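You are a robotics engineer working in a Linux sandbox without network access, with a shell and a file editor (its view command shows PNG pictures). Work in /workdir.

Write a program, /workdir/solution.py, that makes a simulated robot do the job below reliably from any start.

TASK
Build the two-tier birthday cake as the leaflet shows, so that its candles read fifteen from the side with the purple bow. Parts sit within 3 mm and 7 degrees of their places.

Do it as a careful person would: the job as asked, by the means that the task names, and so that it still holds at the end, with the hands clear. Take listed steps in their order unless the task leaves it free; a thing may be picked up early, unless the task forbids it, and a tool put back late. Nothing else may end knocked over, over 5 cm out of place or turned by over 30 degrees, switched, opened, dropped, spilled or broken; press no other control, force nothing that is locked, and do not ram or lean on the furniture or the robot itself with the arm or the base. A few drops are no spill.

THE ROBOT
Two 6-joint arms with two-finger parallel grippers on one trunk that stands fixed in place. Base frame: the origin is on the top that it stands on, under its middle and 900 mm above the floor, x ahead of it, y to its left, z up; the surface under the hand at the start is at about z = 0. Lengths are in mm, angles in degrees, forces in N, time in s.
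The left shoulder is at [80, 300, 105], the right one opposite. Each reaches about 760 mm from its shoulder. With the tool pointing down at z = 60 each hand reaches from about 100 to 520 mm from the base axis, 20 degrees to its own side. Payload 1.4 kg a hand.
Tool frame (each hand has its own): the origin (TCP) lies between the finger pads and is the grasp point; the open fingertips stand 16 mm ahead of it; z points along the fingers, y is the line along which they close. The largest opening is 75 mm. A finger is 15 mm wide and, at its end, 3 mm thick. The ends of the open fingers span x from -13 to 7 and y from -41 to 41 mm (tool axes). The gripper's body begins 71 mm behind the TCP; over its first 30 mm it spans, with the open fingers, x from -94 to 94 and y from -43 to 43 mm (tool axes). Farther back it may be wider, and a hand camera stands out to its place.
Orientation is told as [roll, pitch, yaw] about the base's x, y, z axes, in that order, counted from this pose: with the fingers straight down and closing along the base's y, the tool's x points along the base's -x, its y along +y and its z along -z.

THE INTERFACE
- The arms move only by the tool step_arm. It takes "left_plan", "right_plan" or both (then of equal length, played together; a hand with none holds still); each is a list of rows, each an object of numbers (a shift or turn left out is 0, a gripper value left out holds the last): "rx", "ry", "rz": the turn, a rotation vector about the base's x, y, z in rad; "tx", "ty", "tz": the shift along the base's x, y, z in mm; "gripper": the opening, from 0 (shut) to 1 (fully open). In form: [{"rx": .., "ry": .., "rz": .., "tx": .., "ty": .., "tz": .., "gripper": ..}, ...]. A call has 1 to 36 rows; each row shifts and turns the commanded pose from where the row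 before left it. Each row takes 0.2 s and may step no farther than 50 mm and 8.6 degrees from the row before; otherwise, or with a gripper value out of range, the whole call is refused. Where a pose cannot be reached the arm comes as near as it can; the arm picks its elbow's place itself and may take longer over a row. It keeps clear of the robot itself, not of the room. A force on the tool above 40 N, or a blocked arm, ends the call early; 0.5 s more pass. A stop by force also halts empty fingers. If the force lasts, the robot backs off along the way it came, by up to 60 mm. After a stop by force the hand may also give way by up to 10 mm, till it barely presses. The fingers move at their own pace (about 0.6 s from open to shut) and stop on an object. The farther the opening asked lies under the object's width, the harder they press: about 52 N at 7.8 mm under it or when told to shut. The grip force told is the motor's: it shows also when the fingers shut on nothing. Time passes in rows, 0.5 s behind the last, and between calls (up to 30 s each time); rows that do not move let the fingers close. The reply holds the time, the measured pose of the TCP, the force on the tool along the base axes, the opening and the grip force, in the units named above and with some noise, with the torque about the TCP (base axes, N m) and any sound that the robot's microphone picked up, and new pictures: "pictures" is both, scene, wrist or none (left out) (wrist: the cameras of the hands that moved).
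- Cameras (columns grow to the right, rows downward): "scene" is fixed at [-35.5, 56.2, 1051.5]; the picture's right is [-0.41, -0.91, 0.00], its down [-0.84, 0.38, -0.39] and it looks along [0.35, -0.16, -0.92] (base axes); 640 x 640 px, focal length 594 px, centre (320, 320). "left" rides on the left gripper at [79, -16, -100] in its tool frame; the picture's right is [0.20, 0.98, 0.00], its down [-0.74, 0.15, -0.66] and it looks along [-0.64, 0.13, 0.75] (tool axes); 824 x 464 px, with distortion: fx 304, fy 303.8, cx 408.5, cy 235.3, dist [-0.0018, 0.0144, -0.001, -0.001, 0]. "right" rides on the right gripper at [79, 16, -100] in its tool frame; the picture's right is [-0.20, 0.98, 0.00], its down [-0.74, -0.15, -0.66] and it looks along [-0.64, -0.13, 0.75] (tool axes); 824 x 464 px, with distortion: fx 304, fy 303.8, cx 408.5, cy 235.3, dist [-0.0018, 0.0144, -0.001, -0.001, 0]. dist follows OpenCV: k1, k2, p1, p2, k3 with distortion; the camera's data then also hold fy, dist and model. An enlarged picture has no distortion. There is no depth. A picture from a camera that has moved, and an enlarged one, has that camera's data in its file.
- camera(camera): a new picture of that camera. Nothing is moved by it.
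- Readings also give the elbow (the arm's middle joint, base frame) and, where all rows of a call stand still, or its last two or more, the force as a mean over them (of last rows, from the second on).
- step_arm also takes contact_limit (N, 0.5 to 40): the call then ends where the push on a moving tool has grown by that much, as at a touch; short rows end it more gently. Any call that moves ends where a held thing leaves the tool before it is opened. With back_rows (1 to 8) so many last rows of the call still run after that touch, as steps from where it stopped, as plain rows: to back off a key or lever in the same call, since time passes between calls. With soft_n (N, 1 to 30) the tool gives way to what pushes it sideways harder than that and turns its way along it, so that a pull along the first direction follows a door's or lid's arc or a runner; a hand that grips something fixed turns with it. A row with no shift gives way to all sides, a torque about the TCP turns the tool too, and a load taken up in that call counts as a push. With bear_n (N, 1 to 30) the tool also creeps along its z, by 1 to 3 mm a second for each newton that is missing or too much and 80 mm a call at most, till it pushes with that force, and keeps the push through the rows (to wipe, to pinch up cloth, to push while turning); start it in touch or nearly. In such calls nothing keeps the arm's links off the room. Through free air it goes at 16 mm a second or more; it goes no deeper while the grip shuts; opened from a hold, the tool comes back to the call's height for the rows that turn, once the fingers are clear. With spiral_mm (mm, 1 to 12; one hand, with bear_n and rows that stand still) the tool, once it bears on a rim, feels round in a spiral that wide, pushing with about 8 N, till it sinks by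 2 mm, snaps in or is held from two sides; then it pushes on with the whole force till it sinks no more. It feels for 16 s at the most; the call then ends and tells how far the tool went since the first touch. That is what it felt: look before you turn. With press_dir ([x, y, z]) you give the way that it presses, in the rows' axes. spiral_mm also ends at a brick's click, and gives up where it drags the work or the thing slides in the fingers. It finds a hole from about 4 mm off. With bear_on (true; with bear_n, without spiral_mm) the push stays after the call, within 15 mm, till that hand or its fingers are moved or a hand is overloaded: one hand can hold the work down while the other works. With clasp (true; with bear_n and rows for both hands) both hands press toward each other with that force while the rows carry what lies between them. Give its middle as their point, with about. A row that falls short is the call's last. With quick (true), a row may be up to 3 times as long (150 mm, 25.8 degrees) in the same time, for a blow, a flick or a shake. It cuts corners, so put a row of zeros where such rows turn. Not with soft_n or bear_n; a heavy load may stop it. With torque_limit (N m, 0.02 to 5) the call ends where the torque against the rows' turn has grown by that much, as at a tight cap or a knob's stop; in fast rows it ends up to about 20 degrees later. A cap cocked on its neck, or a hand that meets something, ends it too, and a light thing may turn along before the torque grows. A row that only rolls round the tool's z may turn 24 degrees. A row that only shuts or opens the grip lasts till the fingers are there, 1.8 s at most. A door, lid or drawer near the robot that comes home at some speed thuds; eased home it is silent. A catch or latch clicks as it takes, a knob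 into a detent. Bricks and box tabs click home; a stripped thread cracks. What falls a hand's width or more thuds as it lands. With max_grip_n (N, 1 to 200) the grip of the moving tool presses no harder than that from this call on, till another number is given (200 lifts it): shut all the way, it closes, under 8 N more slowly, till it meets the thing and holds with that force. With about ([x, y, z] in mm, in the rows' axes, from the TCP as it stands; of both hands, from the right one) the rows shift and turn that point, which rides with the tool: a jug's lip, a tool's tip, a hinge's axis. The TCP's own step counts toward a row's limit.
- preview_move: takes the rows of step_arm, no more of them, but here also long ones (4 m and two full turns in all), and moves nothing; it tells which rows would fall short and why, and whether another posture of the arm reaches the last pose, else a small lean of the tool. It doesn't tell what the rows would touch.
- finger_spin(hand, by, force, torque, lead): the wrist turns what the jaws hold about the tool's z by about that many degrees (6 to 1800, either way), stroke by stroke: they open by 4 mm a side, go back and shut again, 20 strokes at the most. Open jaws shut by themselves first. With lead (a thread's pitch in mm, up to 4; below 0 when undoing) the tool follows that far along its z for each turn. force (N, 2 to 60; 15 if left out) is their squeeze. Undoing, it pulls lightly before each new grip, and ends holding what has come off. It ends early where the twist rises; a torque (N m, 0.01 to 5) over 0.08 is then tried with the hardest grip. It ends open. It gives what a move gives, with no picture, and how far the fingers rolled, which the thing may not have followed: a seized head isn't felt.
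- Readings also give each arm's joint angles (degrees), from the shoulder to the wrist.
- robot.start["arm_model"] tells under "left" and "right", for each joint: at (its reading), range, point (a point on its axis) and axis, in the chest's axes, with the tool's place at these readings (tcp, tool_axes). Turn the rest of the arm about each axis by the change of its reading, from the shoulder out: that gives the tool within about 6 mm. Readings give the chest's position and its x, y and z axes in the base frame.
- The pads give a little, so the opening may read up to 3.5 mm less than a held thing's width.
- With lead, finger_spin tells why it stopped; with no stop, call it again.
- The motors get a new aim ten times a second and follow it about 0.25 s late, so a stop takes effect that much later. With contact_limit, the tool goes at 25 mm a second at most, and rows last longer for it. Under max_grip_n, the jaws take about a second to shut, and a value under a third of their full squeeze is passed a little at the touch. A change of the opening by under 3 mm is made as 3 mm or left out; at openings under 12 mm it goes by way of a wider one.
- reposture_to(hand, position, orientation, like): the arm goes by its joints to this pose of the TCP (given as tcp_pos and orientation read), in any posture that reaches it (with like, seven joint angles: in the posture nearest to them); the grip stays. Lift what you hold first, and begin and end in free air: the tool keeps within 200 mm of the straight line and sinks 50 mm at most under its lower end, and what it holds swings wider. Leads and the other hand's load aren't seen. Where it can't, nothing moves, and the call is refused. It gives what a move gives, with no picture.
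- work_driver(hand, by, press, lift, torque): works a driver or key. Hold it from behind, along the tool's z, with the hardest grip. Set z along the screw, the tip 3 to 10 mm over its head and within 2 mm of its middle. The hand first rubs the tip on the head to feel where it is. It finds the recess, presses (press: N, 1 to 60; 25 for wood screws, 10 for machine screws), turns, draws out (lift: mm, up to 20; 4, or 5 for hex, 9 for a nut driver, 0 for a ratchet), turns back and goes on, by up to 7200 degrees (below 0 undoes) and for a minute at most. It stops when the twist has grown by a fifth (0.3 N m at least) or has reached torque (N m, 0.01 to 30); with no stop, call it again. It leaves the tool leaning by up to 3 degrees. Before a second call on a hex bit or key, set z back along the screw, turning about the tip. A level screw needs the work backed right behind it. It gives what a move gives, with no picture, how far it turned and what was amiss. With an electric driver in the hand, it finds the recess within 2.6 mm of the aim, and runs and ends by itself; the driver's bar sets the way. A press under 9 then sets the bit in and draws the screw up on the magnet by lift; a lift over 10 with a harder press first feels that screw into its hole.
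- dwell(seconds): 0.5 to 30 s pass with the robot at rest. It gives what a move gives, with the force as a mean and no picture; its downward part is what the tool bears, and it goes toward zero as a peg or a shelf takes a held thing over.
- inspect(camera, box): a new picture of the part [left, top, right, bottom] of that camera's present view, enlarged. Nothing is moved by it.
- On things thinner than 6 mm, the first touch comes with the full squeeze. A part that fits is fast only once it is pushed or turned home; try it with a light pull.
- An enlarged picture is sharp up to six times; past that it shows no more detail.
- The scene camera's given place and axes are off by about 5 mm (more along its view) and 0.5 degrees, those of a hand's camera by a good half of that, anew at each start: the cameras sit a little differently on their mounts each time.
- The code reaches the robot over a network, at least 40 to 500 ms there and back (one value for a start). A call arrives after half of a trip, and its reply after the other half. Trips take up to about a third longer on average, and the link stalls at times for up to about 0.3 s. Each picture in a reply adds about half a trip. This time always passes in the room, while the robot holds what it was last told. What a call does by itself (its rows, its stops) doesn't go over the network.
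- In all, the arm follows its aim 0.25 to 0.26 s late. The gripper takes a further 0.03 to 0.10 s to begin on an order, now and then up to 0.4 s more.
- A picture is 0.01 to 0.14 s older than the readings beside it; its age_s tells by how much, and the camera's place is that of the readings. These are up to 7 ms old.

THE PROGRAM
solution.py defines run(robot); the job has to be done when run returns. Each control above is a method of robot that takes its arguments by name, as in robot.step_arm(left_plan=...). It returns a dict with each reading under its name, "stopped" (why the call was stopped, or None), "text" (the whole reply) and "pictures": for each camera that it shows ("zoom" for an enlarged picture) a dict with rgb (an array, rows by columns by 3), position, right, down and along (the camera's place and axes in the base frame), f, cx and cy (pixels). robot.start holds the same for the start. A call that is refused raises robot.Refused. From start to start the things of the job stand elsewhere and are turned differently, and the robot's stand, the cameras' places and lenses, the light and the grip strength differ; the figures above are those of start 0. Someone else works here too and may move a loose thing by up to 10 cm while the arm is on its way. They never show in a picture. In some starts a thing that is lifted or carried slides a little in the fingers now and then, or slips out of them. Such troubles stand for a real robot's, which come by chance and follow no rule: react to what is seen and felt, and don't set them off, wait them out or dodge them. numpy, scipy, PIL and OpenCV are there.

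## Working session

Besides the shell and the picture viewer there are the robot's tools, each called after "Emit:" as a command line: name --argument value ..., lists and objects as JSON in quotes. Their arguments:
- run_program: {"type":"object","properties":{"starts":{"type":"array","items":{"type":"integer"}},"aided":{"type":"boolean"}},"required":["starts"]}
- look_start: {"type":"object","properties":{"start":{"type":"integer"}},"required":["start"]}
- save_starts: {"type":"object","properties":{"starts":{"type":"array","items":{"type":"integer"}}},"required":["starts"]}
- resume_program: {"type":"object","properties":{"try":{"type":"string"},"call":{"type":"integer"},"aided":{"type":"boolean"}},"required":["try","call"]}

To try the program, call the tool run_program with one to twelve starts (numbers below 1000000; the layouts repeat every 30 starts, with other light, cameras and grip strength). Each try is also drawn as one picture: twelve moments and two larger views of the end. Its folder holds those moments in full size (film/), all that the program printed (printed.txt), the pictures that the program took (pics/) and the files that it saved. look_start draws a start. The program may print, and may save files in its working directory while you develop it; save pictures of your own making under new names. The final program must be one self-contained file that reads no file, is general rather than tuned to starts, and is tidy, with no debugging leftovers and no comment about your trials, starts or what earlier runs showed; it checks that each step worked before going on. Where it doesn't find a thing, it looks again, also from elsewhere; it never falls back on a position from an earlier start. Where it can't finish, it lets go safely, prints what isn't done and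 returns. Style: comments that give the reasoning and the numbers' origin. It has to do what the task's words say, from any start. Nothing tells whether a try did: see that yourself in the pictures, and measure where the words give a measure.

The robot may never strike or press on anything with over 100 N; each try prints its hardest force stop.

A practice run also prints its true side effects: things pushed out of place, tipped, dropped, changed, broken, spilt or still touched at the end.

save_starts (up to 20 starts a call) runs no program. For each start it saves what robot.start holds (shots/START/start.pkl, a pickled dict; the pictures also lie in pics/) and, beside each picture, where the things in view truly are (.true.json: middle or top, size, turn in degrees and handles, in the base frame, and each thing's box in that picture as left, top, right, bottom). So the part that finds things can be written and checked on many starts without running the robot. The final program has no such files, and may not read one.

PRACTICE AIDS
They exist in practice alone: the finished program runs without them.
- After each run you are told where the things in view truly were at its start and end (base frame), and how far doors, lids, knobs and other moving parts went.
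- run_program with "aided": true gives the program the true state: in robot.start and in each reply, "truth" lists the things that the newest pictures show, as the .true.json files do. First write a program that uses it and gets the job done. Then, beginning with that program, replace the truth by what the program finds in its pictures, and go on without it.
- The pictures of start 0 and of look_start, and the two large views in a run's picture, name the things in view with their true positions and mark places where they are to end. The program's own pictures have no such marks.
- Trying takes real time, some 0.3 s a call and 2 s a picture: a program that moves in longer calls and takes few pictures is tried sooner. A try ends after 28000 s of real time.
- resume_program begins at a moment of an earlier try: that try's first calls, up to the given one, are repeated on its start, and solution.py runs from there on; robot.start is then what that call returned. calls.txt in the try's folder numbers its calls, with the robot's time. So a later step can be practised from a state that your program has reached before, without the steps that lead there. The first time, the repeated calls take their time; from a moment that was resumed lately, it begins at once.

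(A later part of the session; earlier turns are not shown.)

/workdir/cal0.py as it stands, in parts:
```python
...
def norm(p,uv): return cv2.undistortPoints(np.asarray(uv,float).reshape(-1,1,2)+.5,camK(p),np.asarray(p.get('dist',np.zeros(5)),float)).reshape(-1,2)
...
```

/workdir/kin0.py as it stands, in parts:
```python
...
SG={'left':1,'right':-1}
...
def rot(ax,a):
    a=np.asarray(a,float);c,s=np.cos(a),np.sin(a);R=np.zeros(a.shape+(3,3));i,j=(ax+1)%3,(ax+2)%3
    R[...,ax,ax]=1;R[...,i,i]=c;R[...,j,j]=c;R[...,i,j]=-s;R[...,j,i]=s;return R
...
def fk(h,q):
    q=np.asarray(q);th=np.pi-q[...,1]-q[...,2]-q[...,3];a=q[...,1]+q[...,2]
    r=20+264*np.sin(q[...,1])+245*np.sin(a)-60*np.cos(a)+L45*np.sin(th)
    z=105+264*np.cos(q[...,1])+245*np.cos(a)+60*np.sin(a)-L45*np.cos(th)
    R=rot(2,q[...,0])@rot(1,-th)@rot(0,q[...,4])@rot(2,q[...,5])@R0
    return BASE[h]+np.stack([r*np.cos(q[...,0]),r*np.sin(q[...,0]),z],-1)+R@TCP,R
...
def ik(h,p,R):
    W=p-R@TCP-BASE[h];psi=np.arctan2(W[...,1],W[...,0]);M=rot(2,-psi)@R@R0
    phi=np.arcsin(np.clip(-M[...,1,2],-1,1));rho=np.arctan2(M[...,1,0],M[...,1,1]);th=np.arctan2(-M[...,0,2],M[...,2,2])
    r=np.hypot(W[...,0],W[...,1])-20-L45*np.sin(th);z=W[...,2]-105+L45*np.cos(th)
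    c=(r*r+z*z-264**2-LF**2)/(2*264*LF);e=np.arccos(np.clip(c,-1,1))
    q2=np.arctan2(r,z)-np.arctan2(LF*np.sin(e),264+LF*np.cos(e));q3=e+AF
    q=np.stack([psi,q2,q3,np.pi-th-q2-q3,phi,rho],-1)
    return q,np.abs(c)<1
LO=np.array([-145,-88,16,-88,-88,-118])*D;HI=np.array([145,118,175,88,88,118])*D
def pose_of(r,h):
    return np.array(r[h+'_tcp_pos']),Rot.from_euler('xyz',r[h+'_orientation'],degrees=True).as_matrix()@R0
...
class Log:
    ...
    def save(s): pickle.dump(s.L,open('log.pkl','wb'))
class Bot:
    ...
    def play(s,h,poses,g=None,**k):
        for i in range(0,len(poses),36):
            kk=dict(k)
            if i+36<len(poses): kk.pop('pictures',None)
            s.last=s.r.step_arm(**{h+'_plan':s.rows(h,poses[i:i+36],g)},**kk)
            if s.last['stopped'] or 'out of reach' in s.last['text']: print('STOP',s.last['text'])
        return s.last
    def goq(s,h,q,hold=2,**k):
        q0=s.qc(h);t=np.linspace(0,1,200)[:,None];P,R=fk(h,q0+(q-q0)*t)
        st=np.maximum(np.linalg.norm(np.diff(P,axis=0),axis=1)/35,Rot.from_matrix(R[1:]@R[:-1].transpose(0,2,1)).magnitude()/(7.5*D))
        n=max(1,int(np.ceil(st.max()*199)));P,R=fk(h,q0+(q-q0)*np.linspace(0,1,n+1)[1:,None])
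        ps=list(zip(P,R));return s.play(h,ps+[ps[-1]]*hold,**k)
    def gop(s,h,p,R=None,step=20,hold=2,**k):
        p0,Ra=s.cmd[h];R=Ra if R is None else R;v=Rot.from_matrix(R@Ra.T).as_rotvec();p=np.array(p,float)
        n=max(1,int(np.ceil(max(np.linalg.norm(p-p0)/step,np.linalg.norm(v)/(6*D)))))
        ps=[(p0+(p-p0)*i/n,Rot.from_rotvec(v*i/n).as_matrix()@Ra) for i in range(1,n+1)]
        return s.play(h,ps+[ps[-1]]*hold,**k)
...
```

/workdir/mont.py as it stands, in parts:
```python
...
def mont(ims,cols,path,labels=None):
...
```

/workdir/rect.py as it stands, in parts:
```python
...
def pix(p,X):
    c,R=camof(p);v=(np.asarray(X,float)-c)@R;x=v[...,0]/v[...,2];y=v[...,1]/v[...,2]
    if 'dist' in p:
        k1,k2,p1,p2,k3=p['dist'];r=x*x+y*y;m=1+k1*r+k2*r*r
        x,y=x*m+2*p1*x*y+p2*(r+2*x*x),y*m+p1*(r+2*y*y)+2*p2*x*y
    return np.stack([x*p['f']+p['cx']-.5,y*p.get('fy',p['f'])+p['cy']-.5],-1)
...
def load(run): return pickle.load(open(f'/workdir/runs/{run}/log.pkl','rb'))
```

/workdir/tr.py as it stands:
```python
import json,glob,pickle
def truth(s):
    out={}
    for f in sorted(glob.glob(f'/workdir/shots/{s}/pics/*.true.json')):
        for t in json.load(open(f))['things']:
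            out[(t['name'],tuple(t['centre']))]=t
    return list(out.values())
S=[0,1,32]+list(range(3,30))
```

View /workdir/tmp/a.png

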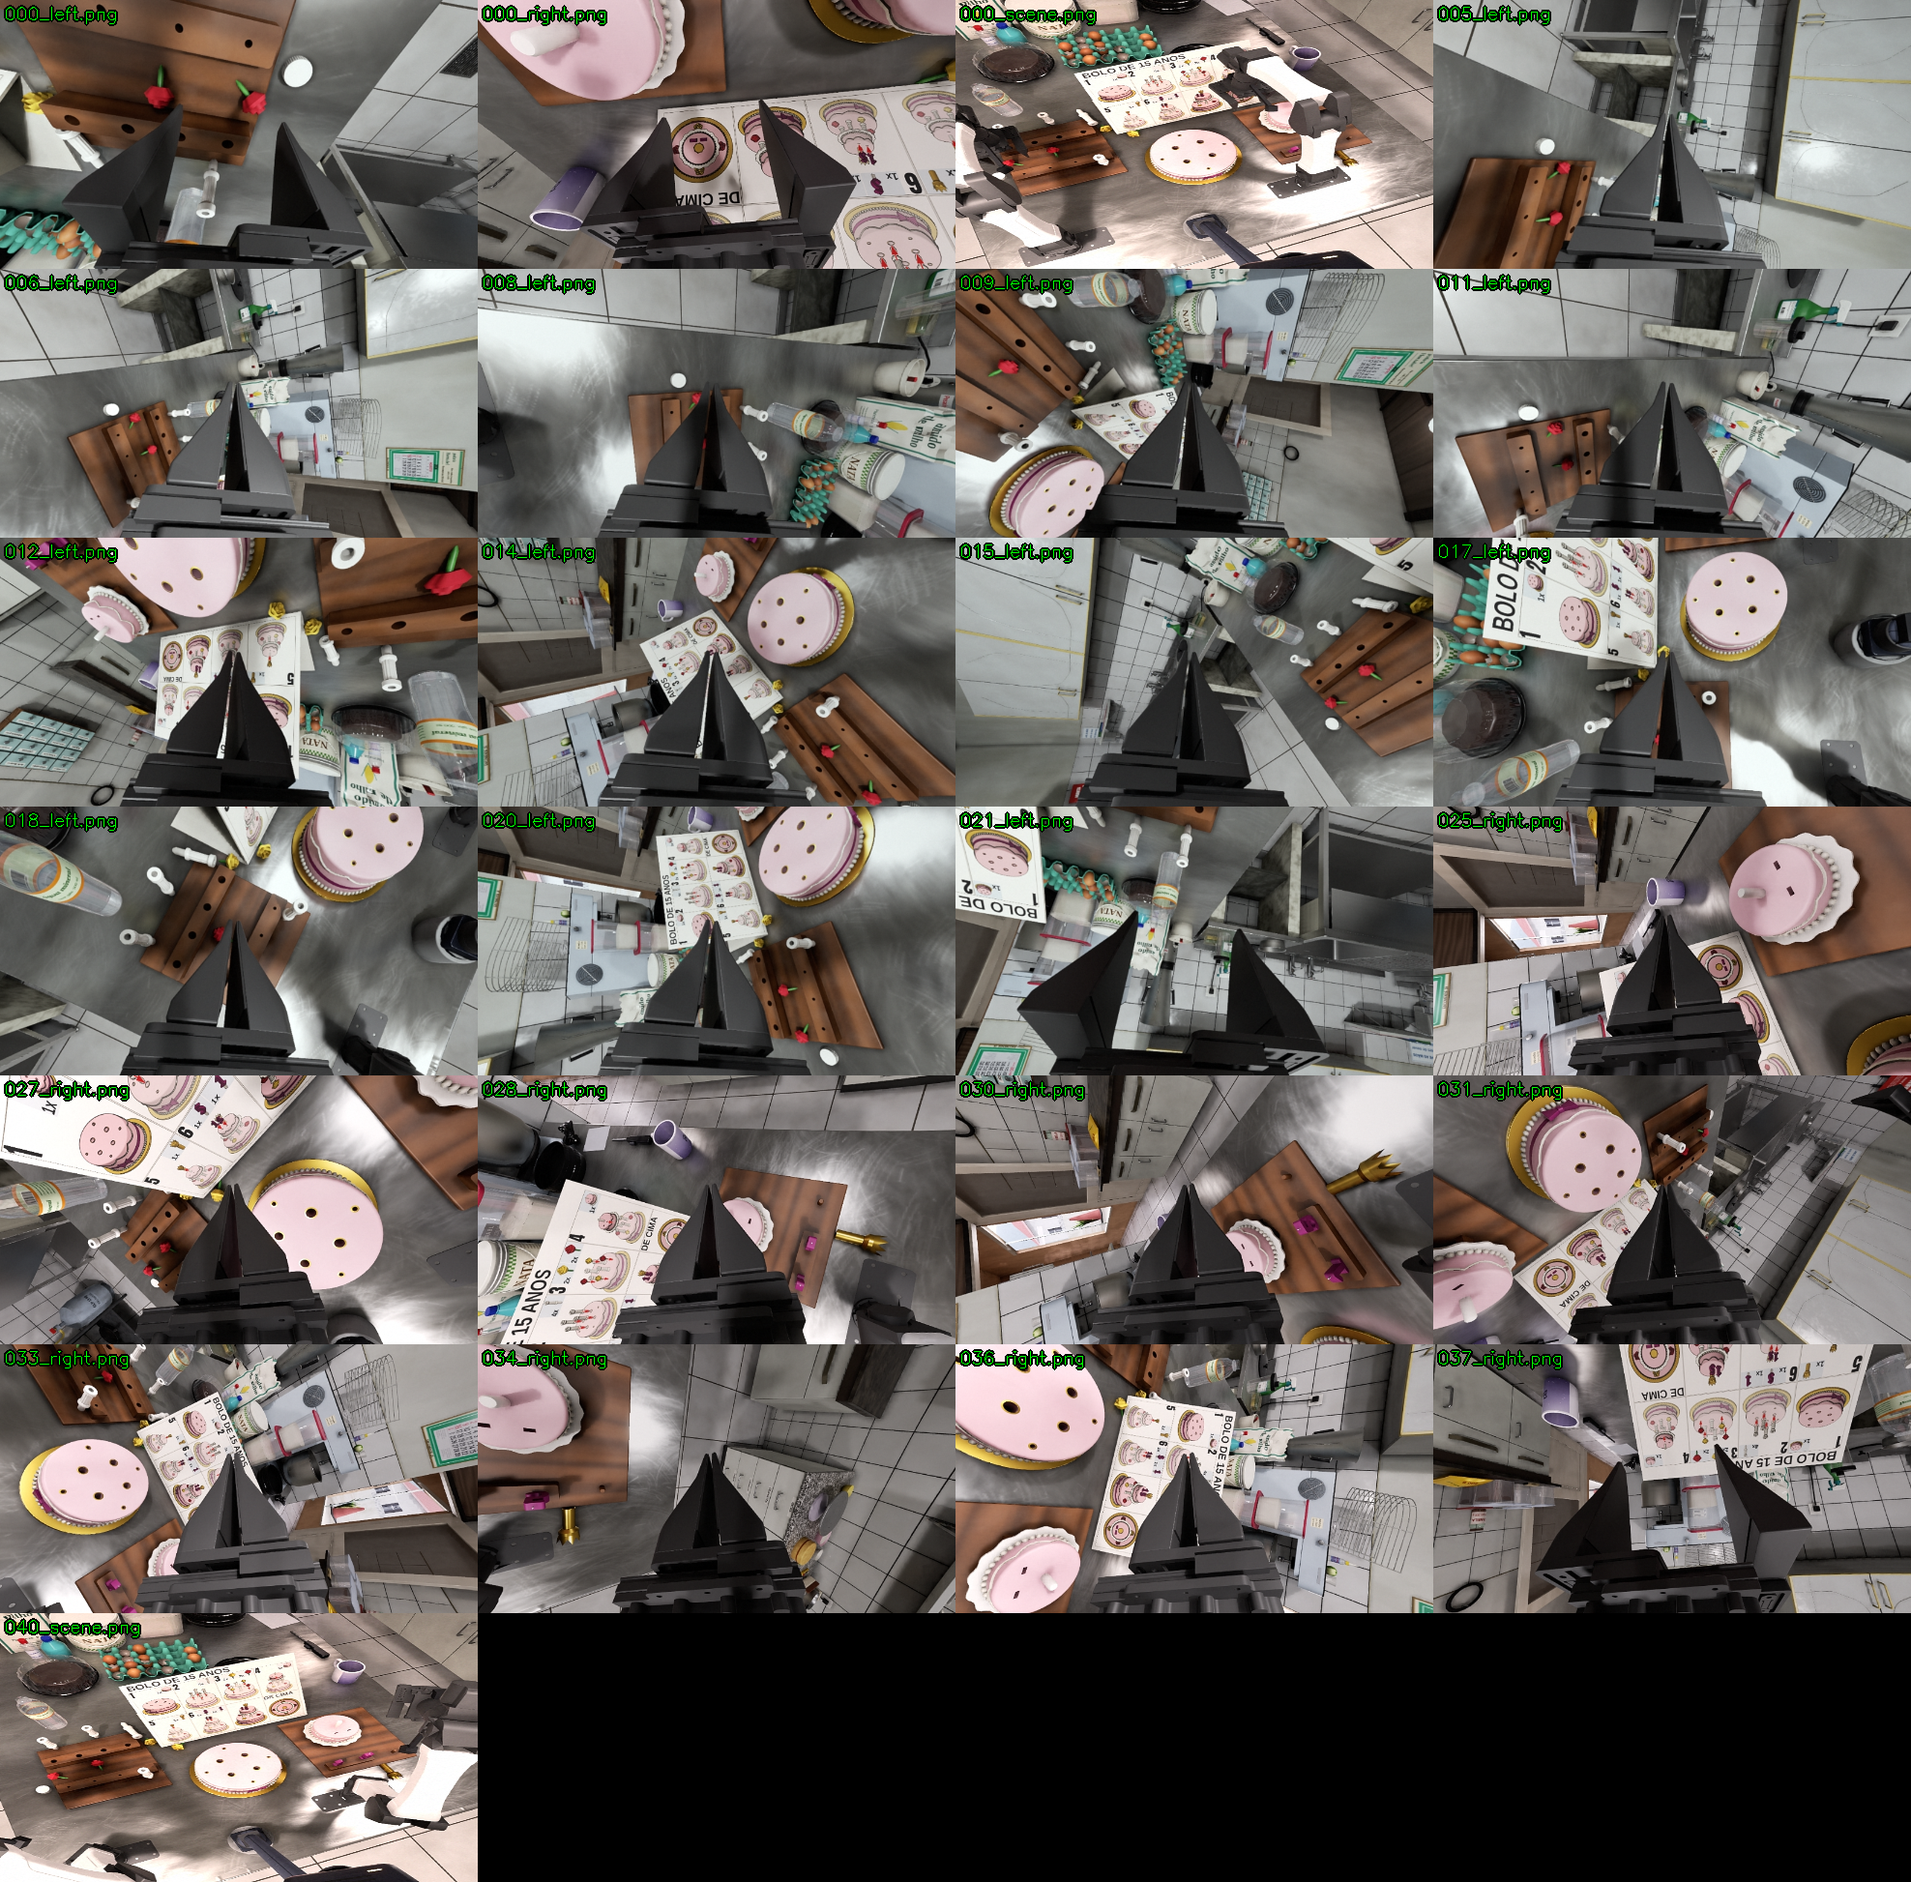

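```bash
cd /workdir; cat > solution.py <<'E'
import sys; sys.path.insert(0,'/workdir')
from kin0 import *
def run(robot):
    robot=Log(robot);b=Bot(robot);home=np.array([0,-10,75,75,0,0])*D;h='right'
    b.goq(h,home);q0=np.array([40,-5,92,68,0,20])*D;b.goq(h,q0,hold=3);out=[]
    def go(q,hold,**k):
        r=b.play(h,[fk(h,q)]*(1+hold),**k);out.append((q,ik(h,*pose_of(r,h))[0],b.q(h),r['time'],r[h+'_force']))
    q=q0.copy()
    try:
        for s,n in ((-.3,12),(.3,14)):
            for i in range(n): q=q+s*D;go(q,0)
        for i in range(6): q=q+.08*D;go(q,0)
        for i in range(2): go(q,0)
        go(q,10)
        for s in (-2,-1,-1,2,1,1): q=q+s*D;go(q,0);go(q,0)
        # decaying dither about a target
        for amp in (2.0,1.5):
            ps=[fk(h,q+amp*D*(-1)**i*(1-i/12)*.5*np.array([1,1,1,1,1,1])) for i in range(12) for _ in range(2)]
            b.play(h,ps);go(q,1)
    finally:
        pickle.dump(out,open('st.pkl','wb'));robot.save()
E
python3 -c "
from tr import *
for s in S:
    T=truth(s);o=[]
    for t in T:
        n=t['name']
        k={'white cake pillar':'P','red rose pick':'R','yellow rose pick':'Y','gold crown topper':'C','large pink cake':'BIG','small pink cake':'sm'}.get(n)
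        if k: o.append('%s(%d,%d,%d%s)'%(k,*t['centre'],(' t%d'%t['tilt'] if t['tilt'] else '')))
    print(s,' '.join(sorted(o)))
"
```

```text
0 BIG(272,-93,40) C(114,-428,14 t83) P(329,113,57) P(551,284,57) P(561,84,18 t84) P(569,174,47) R(416,313,21 t65) R(426,209,21 t65) Y(438,-5,11 t65) Y(492,58,11 t65) sm(335,-387,73)
1 BIG(291,61,40) C(239,-127,19 t92) P(285,214,47) P(427,289,57) P(552,425,20 t100) P(602,355,12 t90) R(520,175,14 t65) R(667,291,11 t65) Y(364,479,36 t4) Y(438,268,32 t137) sm(316,-252,73)
32 BIG(291,67,40) C(127,-101,35) P(281,465,57) P(430,311,57) P(487,495,47) P(542,298,57) R(157,327,22 t137) R(407,377,21 t65) Y(182,232,22 t137) Y(514,370,34 t180) sm(317,-202,73)
3 BIG(203,-19,40) P(319,224,57) P(510,334,57) P(521,230,57) R(175,356,11 t65) R(427,241,32 t137) Y(406,334,21 t65) Y(558,143,17 t48) sm(333,-321,73)
4 BIG(275,-122,40) C(233,-549,45) P(301,135,57) P(519,143,57) P(549,18,47) P(567,273,47) R(390,45,34 t10) R(418,231,21 t65) Y(235,77,15 t90) Y(564,130,17 t48) sm(311,-436,73)
5 BIG(293,-148,40) C(303,-581,45) P(409,189,33 t67) P(521,260,57) P(536,62,57) P(558,155,20 t100) R(315,292,17 t48) R(431,-8,22 t137) Y(199,197,15 t90) Y(262,41,22 t137) sm(325,-463,73)
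6 BIG(276,-161,40) C(181,-572,45) P(296,162,57) P(394,110,57) P(396,167,57) P(441,200,57) R(336,-36,11 t65) R(614,60,11 t65) Y(307,24,17 t48) Y(547,269,21 t65) sm(338,-425,73)
7 BIG(274,-170,40) C(231,-571,45) P(267,186,47) P(425,123,57) P(546,27,57) P(552,114,57) R(437,182,34 t180) R(615,109,15 t90) Y(420,4,22 t137) sm(312,-430,73)
8 BIG(240,28,40) C(245,-369,45) P(393,392,57) P(449,222,57) P(521,455,57) P(541,327,57) R(301,168,22 t137) R(523,180,11 t65) Y(277,366,17 t48) Y(308,452,25 t90) sm(338,-225,73)
9 BIG(276,32,40) C(194,-154,14 t83) P(325,198,57) P(329,321,57) P(403,272,57) P(519,498,12 t90) R(300,460,22 t137) R(516,380,35 t160) Y(255,254,22 t137) Y(406,393,21 t65) sm(317,-294,73)
10 BIG(283,-143,40) C(163,-526,45) P(284,265,20 t100) P(322,282,57) P(388,78,57) P(426,272,21 t97) R(317,210,34 t180) R(571,302,11 t65) Y(439,315,15 t90) sm(335,-439,73)
11 BIG(303,-101,40) C(149,-486,45) P(302,39,42 t44) P(376,148,57) P(525,74,57) P(556,328,47) R(308,289,34) R(430,138,35 t167) Y(498,246,21 t65) Y(603,179,11 t65) sm(332,-368,73)
12 BIG(274,-68,40) C(118,-464,14 t83) P(296,162,27 t63) P(339,393,47) P(384,183,57) P(569,334,47) R(149,227,11 t65) R(420,239,21 t65) Y(314,190,25 t90) Y(656,152,11 t65) sm(338,-325,73)
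13 BIG(303,-39,40) P(419,352,57) P(438,70,12 t90) P(514,150,57) P(535,303,57) R(301,316,21 t65) R(436,261,21 t65) Y(310,191,32 t137) Y(389,36,17 t65) sm(335,-349,73)
14 BIG(300,-61,40) C(222,-467,45) P(286,207,57) P(291,124,57) P(408,153,57) P(414,363,57) R(515,207,34 t180) R(543,362,25 t90) Y(280,262,32 t137) Y(400,255,25 t90) sm(311,-348,73)
15 BIG(273,-147,40) C(273,-551,45) P(284,82,57) P(398,200,57) P(440,277,57) P(443,193,57) R(597,180,11 t65) Y(276,164,17 t48) sm(330,-415,73)
16 BIG(252,-66,40) C(176,-483,45) P(276,440,12 t90) P(309,227,57) P(549,250,57) P(551,193,57) R(284,173,17 t48) R(626,372,11 t65) Y(399,284,34 t180) Y(441,385,25 t168) sm(335,-330,73)
17 BIG(213,-51,40) C(169,-475,45) P(291,336,57) P(414,288,57) P(538,286,57) P(541,144,57) R(451,-4,11 t65) R(576,379,22 t138) Y(429,67,22 t137) sm(333,-347,73)
18 BIG(298,-30,40) C(231,-460,45) P(325,211,57) P(409,302,33 t67) P(465,459,12 t90) P(546,153,57) R(424,267,25 t90) R(617,202,11 t65) Y(313,265,21 t65) Y(433,181,21 t65) sm(320,-327,73)
19 BIG(305,-159,40) C(117,-471,14 t83) P(305,147,57) P(305,211,57) P(420,142,57) P(552,245,57) R(394,93,34 t180) R(601,65,22 t137) Y(304,104,21 t65) Y(310,-1,15 t90) sm(337,-479,73)
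20 BIG(272,-149,40) C(118,-560,14 t83) P(296,197,57) P(387,-37,12 t90) P(412,179,57) P(530,209,57) R(210,20,22 t137) R(502,3,22 t137) Y(229,66,11 t65) Y(434,45,25 t90) sm(332,-411,73)
21 BIG(267,-27,40) C(207,-176,14 t83) P(270,383,47) P(302,223,57) P(317,160,57) P(411,279,33 t67) R(419,341,32 t137) R(547,261,32 t137) Y(407,203,21 t65) Y(551,156,32 t137) sm(325,-313,73)
22 BIG(255,-159,40) C(168,-565,45) P(292,194,57) P(303,248,57) P(307,70,57) P(466,335,12 t90) R(285,23,17 t48) R(399,74,32 t137) Y(271,114,17 t47) Y(516,165,32 t137) sm(338,-425,73)
23 BIG(223,-29,40) C(179,-397,45) P(396,295,57) P(431,169,57) P(528,66,15 t90) P(535,349,57) R(534,175,32 t137) R(612,329,11 t65) Y(293,296,21 t65) Y(328,232,34) sm(321,-324,73)
24 BIG(250,-147,40) C(337,-319,20 t92) P(418,62,57) P(440,245,57) P(510,83,57) P(554,225,57) R(534,98,32 t137) Y(157,164,15 t90) Y(448,73,32 t137) sm(322,-441,73)
25 BIG(283,-154,40) C(187,-605,14 t83) P(313,215,57) P(479,294,47) P(519,52,57) P(567,146,47) R(435,164,25 t90) R(635,159,11 t65) Y(407,49,21 t65) Y(432,275,25 t90) sm(335,-412,73)
26 BIG(213,5,40) C(272,-199,20 t92) P(416,383,57) P(520,198,57) P(568,242,47) R(299,342,34 t180) R(658,396,11 t65) Y(316,368,21 t65) Y(410,365,32 t137) sm(326,-308,73)
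27 BIG(259,-166,40) C(128,-514,19 t92) P(285,158,57) P(312,246,57) P(392,119,57) P(539,16,47) R(262,26,25 t169) R(403,205,21 t65) Y(522,121,32 t137) Y(582,394,11 t65) sm(335,-424,73)
28 BIG(276,-125,40) C(209,-540,45) P(299,182,57) P(512,172,57) P(612,140,12 t90) R(398,214,32 t137) R(409,126,32 t137) Y(531,338,11 t65) Y(639,88,15 t90) sm(339,-407,73)
29 BIG(231,-54,40) C(310,-470,45) P(270,125,47) P(326,294,57) P(430,174,57) P(538,326,57) R(345,-7,15 t90) R(431,252,32 t137) Y(271,198,17 t48) Y(682,149,11 t65) sm(335,-342,73)
```

Emit:
run_program --starts '[14]' --aided true

```text
start 14: the program ran to its end; ended at 59 s after 53 calls; force stops 0; side effects: none; picture: runs/009_start14/film.png
truly, at the start (base frame, mm): large pink cake middle [300.0, -61.0, 40.0], turned -93.0 degrees; white cake pillar middle [291.0, 124.0, 57.0], turned 169.0 degrees; white cake pillar middle [286.0, 207.0, 57.0], turned 107.0 degrees; white cake pillar middle [414.0, 363.0, 57.0], turned -92.0 degrees; white cake pillar middle [408.0, 153.0, 57.0], turned -106.0 degrees; red rose pick middle [543.0, 362.0, 25.0], turned 41.0 degrees; red rose pick middle [515.0, 207.0, 34.0], turned 21.0 degrees; yellow rose pick middle [400.0, 255.0, 25.0], turned -167.0 degrees; yellow rose pick middle [280.0, 262.0, 32.0], turned -32.0 degrees; small pink cake middle [311.0, -348.0, 73.0], turned -92.0 degrees; purple one candle middle [168.0, -279.0, 44.0], turned -92.0 degrees; gold crown topper middle [222.0, -467.0, 45.0], turned -147.0 degrees; dark trimmings board middle [419.0, 249.0, 22.0], turned -88.0 degrees; water bottle cap middle [382.0, 412.0, 7.0], turned -90.0 degrees; dark tier board middle [265.0, -366.0, 15.0], turned -92.0 degrees; leaflet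 middle [553.0, -138.0, 133.0], turned -89.0 degrees
truly, at the end (base frame, mm): large pink cake middle [300.0, -61.0, 40.0], turned -93.0 degrees; white cake pillar middle [291.0, 124.0, 57.0], turned 169.0 degrees; white cake pillar middle [286.0, 207.0, 57.0], turned 107.0 degrees; white cake pillar middle [414.0, 363.0, 57.0], turned -92.0 degrees; white cake pillar middle [408.0, 153.0, 57.0], turned -106.0 degrees; red rose pick middle [543.0, 362.0, 25.0], turned 41.0 degrees; red rose pick middle [515.0, 207.0, 34.0], turned 21.0 degrees; yellow rose pick middle [400.0, 255.0, 25.0], turned -167.0 degrees; yellow rose pick middle [280.0, 262.0, 32.0], turned -32.0 degrees; small pink cake middle [311.0, -348.0, 73.0], turned -92.0 degrees; purple one candle middle [168.0, -279.0, 44.0], turned -92.0 degrees; purple five candle middle [165.0, -354.0, 44.0], turned -92.0 degrees; gold crown topper middle [222.0, -467.0, 45.0], turned -147.0 degrees; dark trimmings board middle [419.0, 249.0, 22.0], turned -88.0 degrees; water bottle cap middle [382.0, 412.0, 7.0], turned -90.0 degrees; leaflet middle [553.0, -138.0, 133.0], turned -89.0 degrees
```

```bash
cd /workdir; python3 -c "
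import pickle,numpy as np
np.set_printoptions(linewidth=200,suppress=True,precision=2)
o=pickle.load(open('runs/009_start14/st.pkl','rb'));D=np.pi/180;q0=np.array([40,-5,92,68,0,20])
for q,m,j,t,f in o: print('%5.2f'%(q[0]/D-40),(m-q)/D,'  ',m/D-q0,t,f)
"; cat runs/009_start14/printed.txt
```

```text
-0.30 [-0.   -0.78 -0.13  0.9   0.67 -0.58]    [-0.3  -1.08 -0.43  0.6   0.37 -0.88] 6.1 [0.0, -0.6, 1.4]
-0.60 [ 0.09 -0.47  0.19  1.01  0.77 -0.38]    [-0.51 -1.07 -0.41  0.41  0.17 -0.98] 6.9 [-0.6, -0.7, -1.2]
-0.90 [ 0.35 -0.1   0.33  1.12  0.51 -0.15]    [-0.55 -1.   -0.57  0.22 -0.39 -1.05] 7.7 [-0.4, -0.6, -0.8]
-1.20 [0.31 0.16 0.71 1.18 0.58 0.18]    [-0.89 -1.04 -0.49 -0.02 -0.62 -1.02] 8.5 [-0.8, -0.1, -2.0]
-1.50 [0.46 0.41 1.02 1.11 0.57 0.38]    [-1.04 -1.09 -0.48 -0.39 -0.93 -1.12] 9.4 [-0.5, 0.1, -1.6]
-1.80 [0.63 0.7  1.06 1.03 0.48 0.64]    [-1.17 -1.1  -0.74 -0.77 -1.32 -1.16] 10.3 [-0.9, -1.4, -3.2]
-2.10 [0.46 1.   0.9  0.95 0.63 0.6 ]    [-1.64 -1.1  -1.2  -1.15 -1.47 -1.5 ] 11.1 [-0.2, 0.7, -1.7]
-2.40 [0.43 1.11 1.19 0.97 0.82 0.49]    [-1.97 -1.29 -1.21 -1.43 -1.58 -1.91] 11.9 [0.1, -0.6, -2.2]
-2.70 [0.57 1.17 1.06 1.08 0.55 0.47]    [-2.13 -1.53 -1.64 -1.62 -2.15 -2.23] 12.8 [0.0, 0.1, -1.9]
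-3.00 [0.56 0.76 1.4  0.73 0.63 0.57]    [-2.44 -2.24 -1.6  -2.27 -2.37 -2.43] 13.6 [-0.4, 0.8, -2.5]
-3.30 [0.36 0.87 1.49 0.85 0.65 0.71]    [-2.94 -2.43 -1.81 -2.45 -2.65 -2.59] 14.4 [1.2, 0.6, -2.3]
-3.60 [0.16 0.65 1.38 0.88 0.75 0.89]    [-3.44 -2.95 -2.22 -2.72 -2.85 -2.71] 15.2 [-0.5, 0.9, -1.5]
-3.30 [-0.09  0.12  1.15  0.44  0.36  0.42]    [-3.39 -3.18 -2.15 -2.86 -2.94 -2.88] 16.0 [-0.5, 0.1, -1.4]
-3.00 [-0.07 -0.1   0.7   0.3   0.02  0.12]    [-3.07 -3.1  -2.3  -2.7  -2.98 -2.88] 16.9 [-1.3, -1.2, -2.9]
-2.70 [-0.36 -0.41  0.41  0.   -0.23 -0.11]    [-3.06 -3.11 -2.29 -2.7  -2.93 -2.81] 17.7 [-0.9, -1.5, -2.3]
-2.40 [-0.28 -0.74  0.19 -0.35 -0.47 -0.3 ]    [-2.68 -3.14 -2.21 -2.75 -2.87 -2.7 ] 18.5 [-0.7, -1.8, -2.2]
-2.10 [-0.55 -0.63 -0.25 -0.52 -0.49 -0.58]    [-2.65 -2.73 -2.35 -2.62 -2.59 -2.68] 19.3 [-0.7, 0.0, -0.7]
-1.80 [-0.5  -0.95 -0.48 -0.86 -0.51 -0.59]    [-2.3  -2.75 -2.28 -2.66 -2.31 -2.39] 20.1 [0.1, -0.3, 1.5]
-1.50 [-0.42 -0.7  -0.79 -0.89 -0.47 -0.66]    [-1.92 -2.2  -2.29 -2.39 -1.97 -2.16] 21.1 [0.0, -1.7, 1.4]
-1.20 [-0.37 -0.95 -0.43 -1.17 -0.77 -0.96]    [-1.57 -2.15 -1.63 -2.37 -1.97 -2.16] 21.9 [0.3, -0.3, 1.6]
-0.90 [-0.47 -0.53 -0.69 -0.93 -0.71 -0.79]    [-1.37 -1.43 -1.59 -1.83 -1.61 -1.69] 22.7 [0.1, -0.9, 1.1]
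-0.60 [-0.46 -0.73 -0.72 -1.05 -0.7  -0.67]    [-1.06 -1.33 -1.32 -1.65 -1.3  -1.27] 23.5 [0.7, -0.2, 2.4]
-0.30 [-0.53 -1.09 -0.59 -1.19 -0.52 -0.66]    [-0.83 -1.39 -0.89 -1.49 -0.82 -0.96] 24.3 [0.3, 0.9, 0.7]
 0.00 [-0.27 -0.95 -0.7  -0.93 -0.73 -0.83]    [-0.27 -0.95 -0.7  -0.93 -0.73 -0.83] 25.3 [0.5, -0.4, 1.4]
 0.30 [-0.35 -1.19 -0.26 -1.03 -0.81 -0.91]    [-0.05 -0.89  0.04 -0.73 -0.51 -0.61] 26.1 [0.2, -1.0, 2.2]
 0.60 [-0.47 -1.25 -0.4  -1.1  -0.62 -0.76]    [ 0.13 -0.65  0.2  -0.5  -0.02 -0.16] 26.9 [-0.1, -1.2, 2.2]
 0.68 [-0.39 -1.2  -0.22 -1.04 -0.66 -0.71]    [ 0.29 -0.52  0.46 -0.36  0.02 -0.03] 27.7 [0.6, -1.4, 1.4]
 0.76 [-0.3  -0.57 -0.38 -0.74 -0.65 -0.81]    [ 0.46  0.19  0.38  0.02  0.11 -0.05] 28.5 [0.2, -1.0, -0.5]
 0.84 [-0.26 -0.65 -0.44 -0.62 -0.67 -0.79]    [0.58 0.19 0.4  0.22 0.17 0.05] 29.3 [-0.2, -2.0, -0.2]
 0.92 [-0.26 -0.75 -0.51 -0.71 -0.48 -0.77]    [0.66 0.17 0.41 0.21 0.44 0.15] 30.2 [-0.5, -0.2, 0.5]
 1.00 [-0.34 -0.77 -0.66 -0.66 -0.45 -0.74]    [0.66 0.23 0.34 0.34 0.55 0.26] 31.0 [-0.5, -1.4, 0.4]
 1.08 [-0.41 -0.88 -0.69 -0.76 -0.54 -0.83]    [0.67 0.2  0.39 0.32 0.54 0.25] 31.8 [0.4, -1.3, 0.3]
 1.08 [-0.41 -0.88 -0.69 -0.76 -0.54 -0.83]    [0.67 0.2  0.39 0.32 0.54 0.25] 32.6 [-0.9, -0.4, 0.8]
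 1.08 [-0.39 -0.89 -0.66 -0.78 -0.51 -0.76]    [0.69 0.19 0.42 0.3  0.57 0.32] 33.4 [0.0, -1.0, 0.9]
 1.08 [-0.39 -0.87 -0.6  -0.77 -0.54 -0.75]    [0.69 0.21 0.48 0.31 0.54 0.33] 36.3 [-0.1, -0.2, 0.3]
-0.92 [0.09 1.13 1.01 1.08 0.97 0.84]    [-0.83  0.21  0.09  0.16  0.05 -0.08] 37.1 [-0.5, 0.3, -3.1]
-0.92 [-0.03  1.13  0.61  1.14  0.89  0.82]    [-0.95  0.21 -0.31  0.22 -0.03 -0.1 ] 37.9 [-0.8, 0.4, -2.3]
-1.92 [-0.06  0.57  1.22  1.32  1.01  1.1 ]    [-1.98 -1.35 -0.7  -0.6  -0.91 -0.82] 38.7 [-0.7, 0.6, -2.7]
-1.92 [-0.03  0.4   1.22  1.06  0.84  0.83]    [-1.95 -1.52 -0.7  -0.86 -1.08 -1.09] 39.5 [-0.6, 0.6, -1.9]
-2.92 [0.26 1.04 0.93 1.39 0.96 0.79]    [-2.66 -1.88 -1.99 -1.53 -1.96 -2.13] 40.4 [-0.6, -0.3, -1.4]
-2.92 [0.12 0.84 1.   1.01 0.48 0.5 ]    [-2.8  -2.08 -1.92 -1.91 -2.44 -2.42] 41.2 [0.8, 0.7, -1.0]
-0.92 [-0.28 -0.78 -1.16 -0.73 -1.06 -1.09]    [-1.2  -1.7  -2.08 -1.65 -1.98 -2.01] 42.0 [-0.2, -0.4, 1.5]
-0.92 [-0.16 -0.64 -1.03 -0.75 -0.79 -0.82]    [-1.08 -1.56 -1.95 -1.67 -1.71 -1.74] 42.8 [0.3, -0.4, 1.4]
 0.08 [-0.52 -0.85 -0.54 -1.18 -0.65 -0.82]    [-0.44 -0.77 -0.46 -1.1  -0.57 -0.74] 43.6 [0.9, -0.3, 1.5]
 0.08 [-0.46 -0.91 -0.39 -1.15 -0.52 -0.67]    [-0.38 -0.83 -0.31 -1.07 -0.44 -0.59] 44.5 [0.9, -0.4, 1.6]
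 1.08 [-0.52 -0.67 -0.79 -1.22 -0.62 -0.87]    [ 0.56  0.41  0.29 -0.14  0.46  0.21] 45.3 [-0.6, 0.3, 2.0]
 1.08 [-0.51 -0.52 -0.84 -0.93 -0.33 -0.56]    [0.57 0.56 0.24 0.15 0.75 0.52] 46.1 [0.0, -0.5, 1.7]
 1.08 [ 0.14  0.2   0.11 -0.3  -0.1  -0.2 ]    [1.22 1.28 1.19 0.78 0.98 0.88] 52.5 [-0.1, 0.8, 0.1]
 1.08 [ 0.08  0.23  0.51 -0.2  -0.11 -0.17]    [1.16 1.31 1.59 0.88 0.97 0.91] 59.0 [0.2, 0.8, 0.1]
```

```bash
cd /workdir
python3 -c "
from rect import *
for run in ('006_start7','005_start15','005_start3'):
    L=load(run);k=0
    ims=[];lab=[]
    for i,(n,a,r) in enumerate(L):
        for c,p in r['pictures'].items():
            if c=='zoom': ims.append(cv2.resize(p['rgb'],(330,184) if p['rgb'].shape[1]>700 else (184,184),interpolation=cv2.INTER_AREA));lab.append(i)
    print(run,len(ims))
    if ims: mont(ims,5,'tmp/z_%s.png'%run,lab)
"
```

```text
006_start7 7
005_start15 12
005_start3 14
```

View /workdir/tmp/z_006_start7.png

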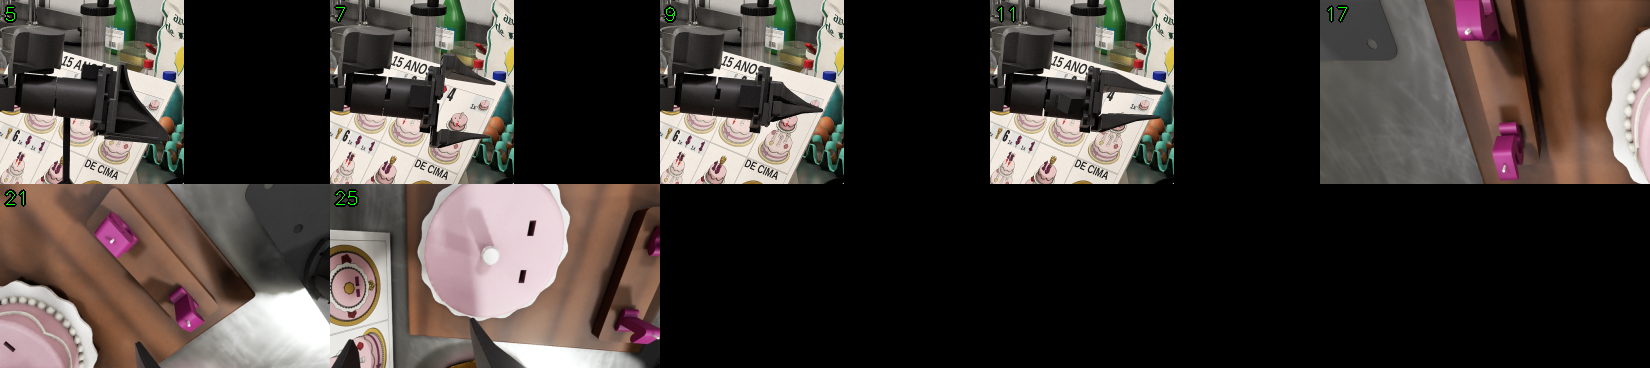

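View /workdir/tmp/z_005_start3.png

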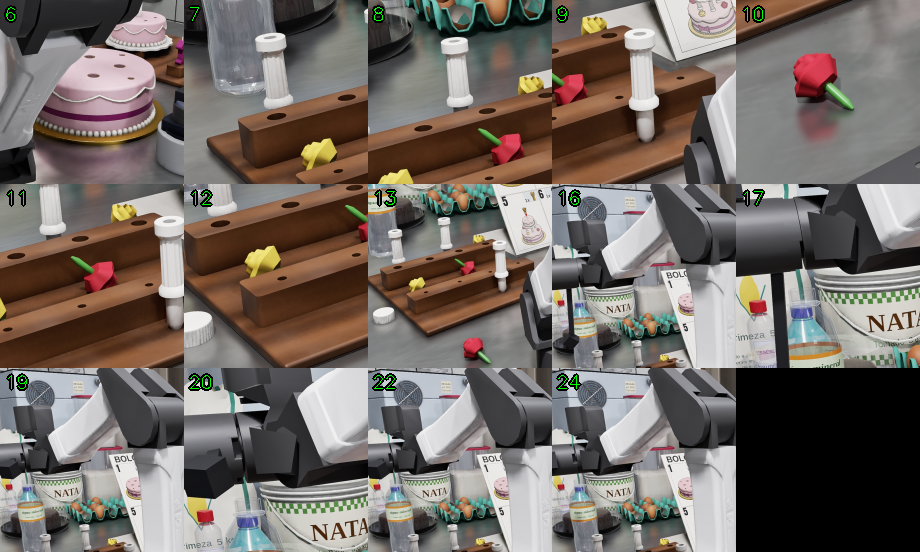

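```bash
cd /workdir; python3 -c "
import pickle,numpy as np
from tr import S
for s in S:
    r=pickle.load(open(f'shots/{s}/start.pkl','rb'));p=r['pictures']['scene']
    print(s,np.round(p['position']).astype(int),np.round(p['along'],2),round(p['f']),end=' | ' if s%2==0 else '\n')
"
```

```text
0 [ -36   56 1052] [ 0.35 -0.16 -0.92] 594 | 1 [-913 1727  753] [ 0.58 -0.76 -0.28] 879
32 [ -66 -363  868] [ 0.42  0.48 -0.77] 609 | 3 [-340  624  379] [ 0.71 -0.65 -0.28] 592
4 [ -325 -1226   539] [ 0.47  0.82 -0.32] 879 | 5 [-86 -18 634] [ 0.58 -0.15 -0.8 ] 304
6 [  -1 -341 1072] [ 0.28  0.2  -0.94] 680 | 7 [ -515 -1524   624] [ 0.47  0.83 -0.3 ] 879
8 [-10 677 839] [ 0.33 -0.58 -0.74] 610 | 9 [-628 1480  675] [ 0.55 -0.78 -0.3 ] 879
10 [-503  744  679] [ 0.66 -0.61 -0.43] 759 | 11 [-126 -722 1208] [ 0.3   0.46 -0.84] 829
12 [  21 -206 1115] [ 0.22  0.15 -0.96] 665 | 13 [-689 1224  540] [ 0.64 -0.73 -0.23] 879
14 [-88 -13 631] [ 0.56 -0.1  -0.82] 313 | 15 [  36 -962  403] [ 0.28  0.89 -0.37] 752
16 [-256 -624  685] [ 0.5   0.58 -0.65] 581 | 17 [-611  963 1306] [ 0.53 -0.53 -0.66] 879
18 [-162   18 1432] [ 0.37 -0.02 -0.93] 753 | 19 [-95 308 881] [ 0.42 -0.44 -0.79] 560
20 [-1216  1401   645] [ 0.69 -0.7  -0.22] 879 | 21 [-85  -2 633] [ 0.59 -0.01 -0.81] 248
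22 [-82 -22 638] [ 0.62 -0.18 -0.76] 287 | 23 [-104 -698 1227] [ 0.28  0.49 -0.82] 870
24 [ -94 -906  383] [ 0.45  0.83 -0.32] 629 | 25 [-156 -313 1405] [ 0.32  0.14 -0.94] 761
26 [ -19 -111 1107] [ 0.29  0.16 -0.94] 705 | 27 [ -27 -277 1133] [ 0.26  0.18 -0.95] 611
28 [ -317 -1183   539] [ 0.47  0.82 -0.33] 879 | 29 [-896 2350  633] [ 0.46 -0.87 -0.17] 879
```

```bash
cd /workdir; cat > solution.py <<'E'
import sys; sys.path.insert(0,'/workdir')
from kin0 import *
from rect import pix
def frame(z,y):
    z=np.array(z,float);z/=np.linalg.norm(z);y=np.array(y,float);y-=z*(y@z);y/=np.linalg.norm(y);return np.c_[np.cross(y,z),y,z]
def run(robot):
    raw=robot;robot=Log(robot);robot.slim=lambda r:r;b=Bot(robot);home=np.array([0,-10,75,75,0,0])*D
    try:
        for h in SG:
            b.goq(h,home);b.goq(h,np.array([SG[h]*70,-30,80,75,0,0])*D)
        r=robot.camera(camera='scene');p=r['pictures']['scene']
        for t in r['truth']:
            n=t['name']
            if 'pillar' in n or 'cap' in n or 'leaflet' in n: continue
            if p['position'][1]<-100 and ('rose' in n or 'trim' in n): continue
            u=pix(p,t['centre']);d=np.linalg.norm(np.array(t['centre'])-p['position']);w=max(max(t['size'])*.7*p['f']/d,25)
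            if min(u)<w or max(u)>640-w: continue
            robot.inspect(camera='scene',box=[int(u[0]-w),int(u[1]-w),int(u[0]-w)+int(2*w),int(u[1]-w)+int(2*w)])
        if p['position'][1]>-100:
            for h in SG: b.goq(h,home)
            C=np.array([330,0,260.]);RR={'left':frame([.5,-.85,-.1],[0,0,1]),'right':frame([.5,.85,-.1],[-1,0,0])}
            for h in SG:
                q,ok=ik(h,C-RR[h][:,2]*90,RR[h])
                if not((q>LO)&(q<HI)).all():
                    RR[h]=RR[h]@rot(2,np.pi);q,ok=ik(h,C-RR[h][:,2]*90,RR[h])
                print(h,ok,(q/D).round());b.goq(h,q)
            b.gop('left',C,g=.1)
            for g in (.5,):
                pl=[dict(zip(('tx','ty','tz'),map(float,RR['right'][:,2]*10)),gripper=g) for i in range(14)]
                print(raw.preview_move(right_plan=pl)['text'])
            b.gop('right',C-RR['right'][:,2]*45,g=.6,pictures='both')
            r=robot.camera(camera='left')
    finally: robot.save()
E
```

```text
(no output)
```

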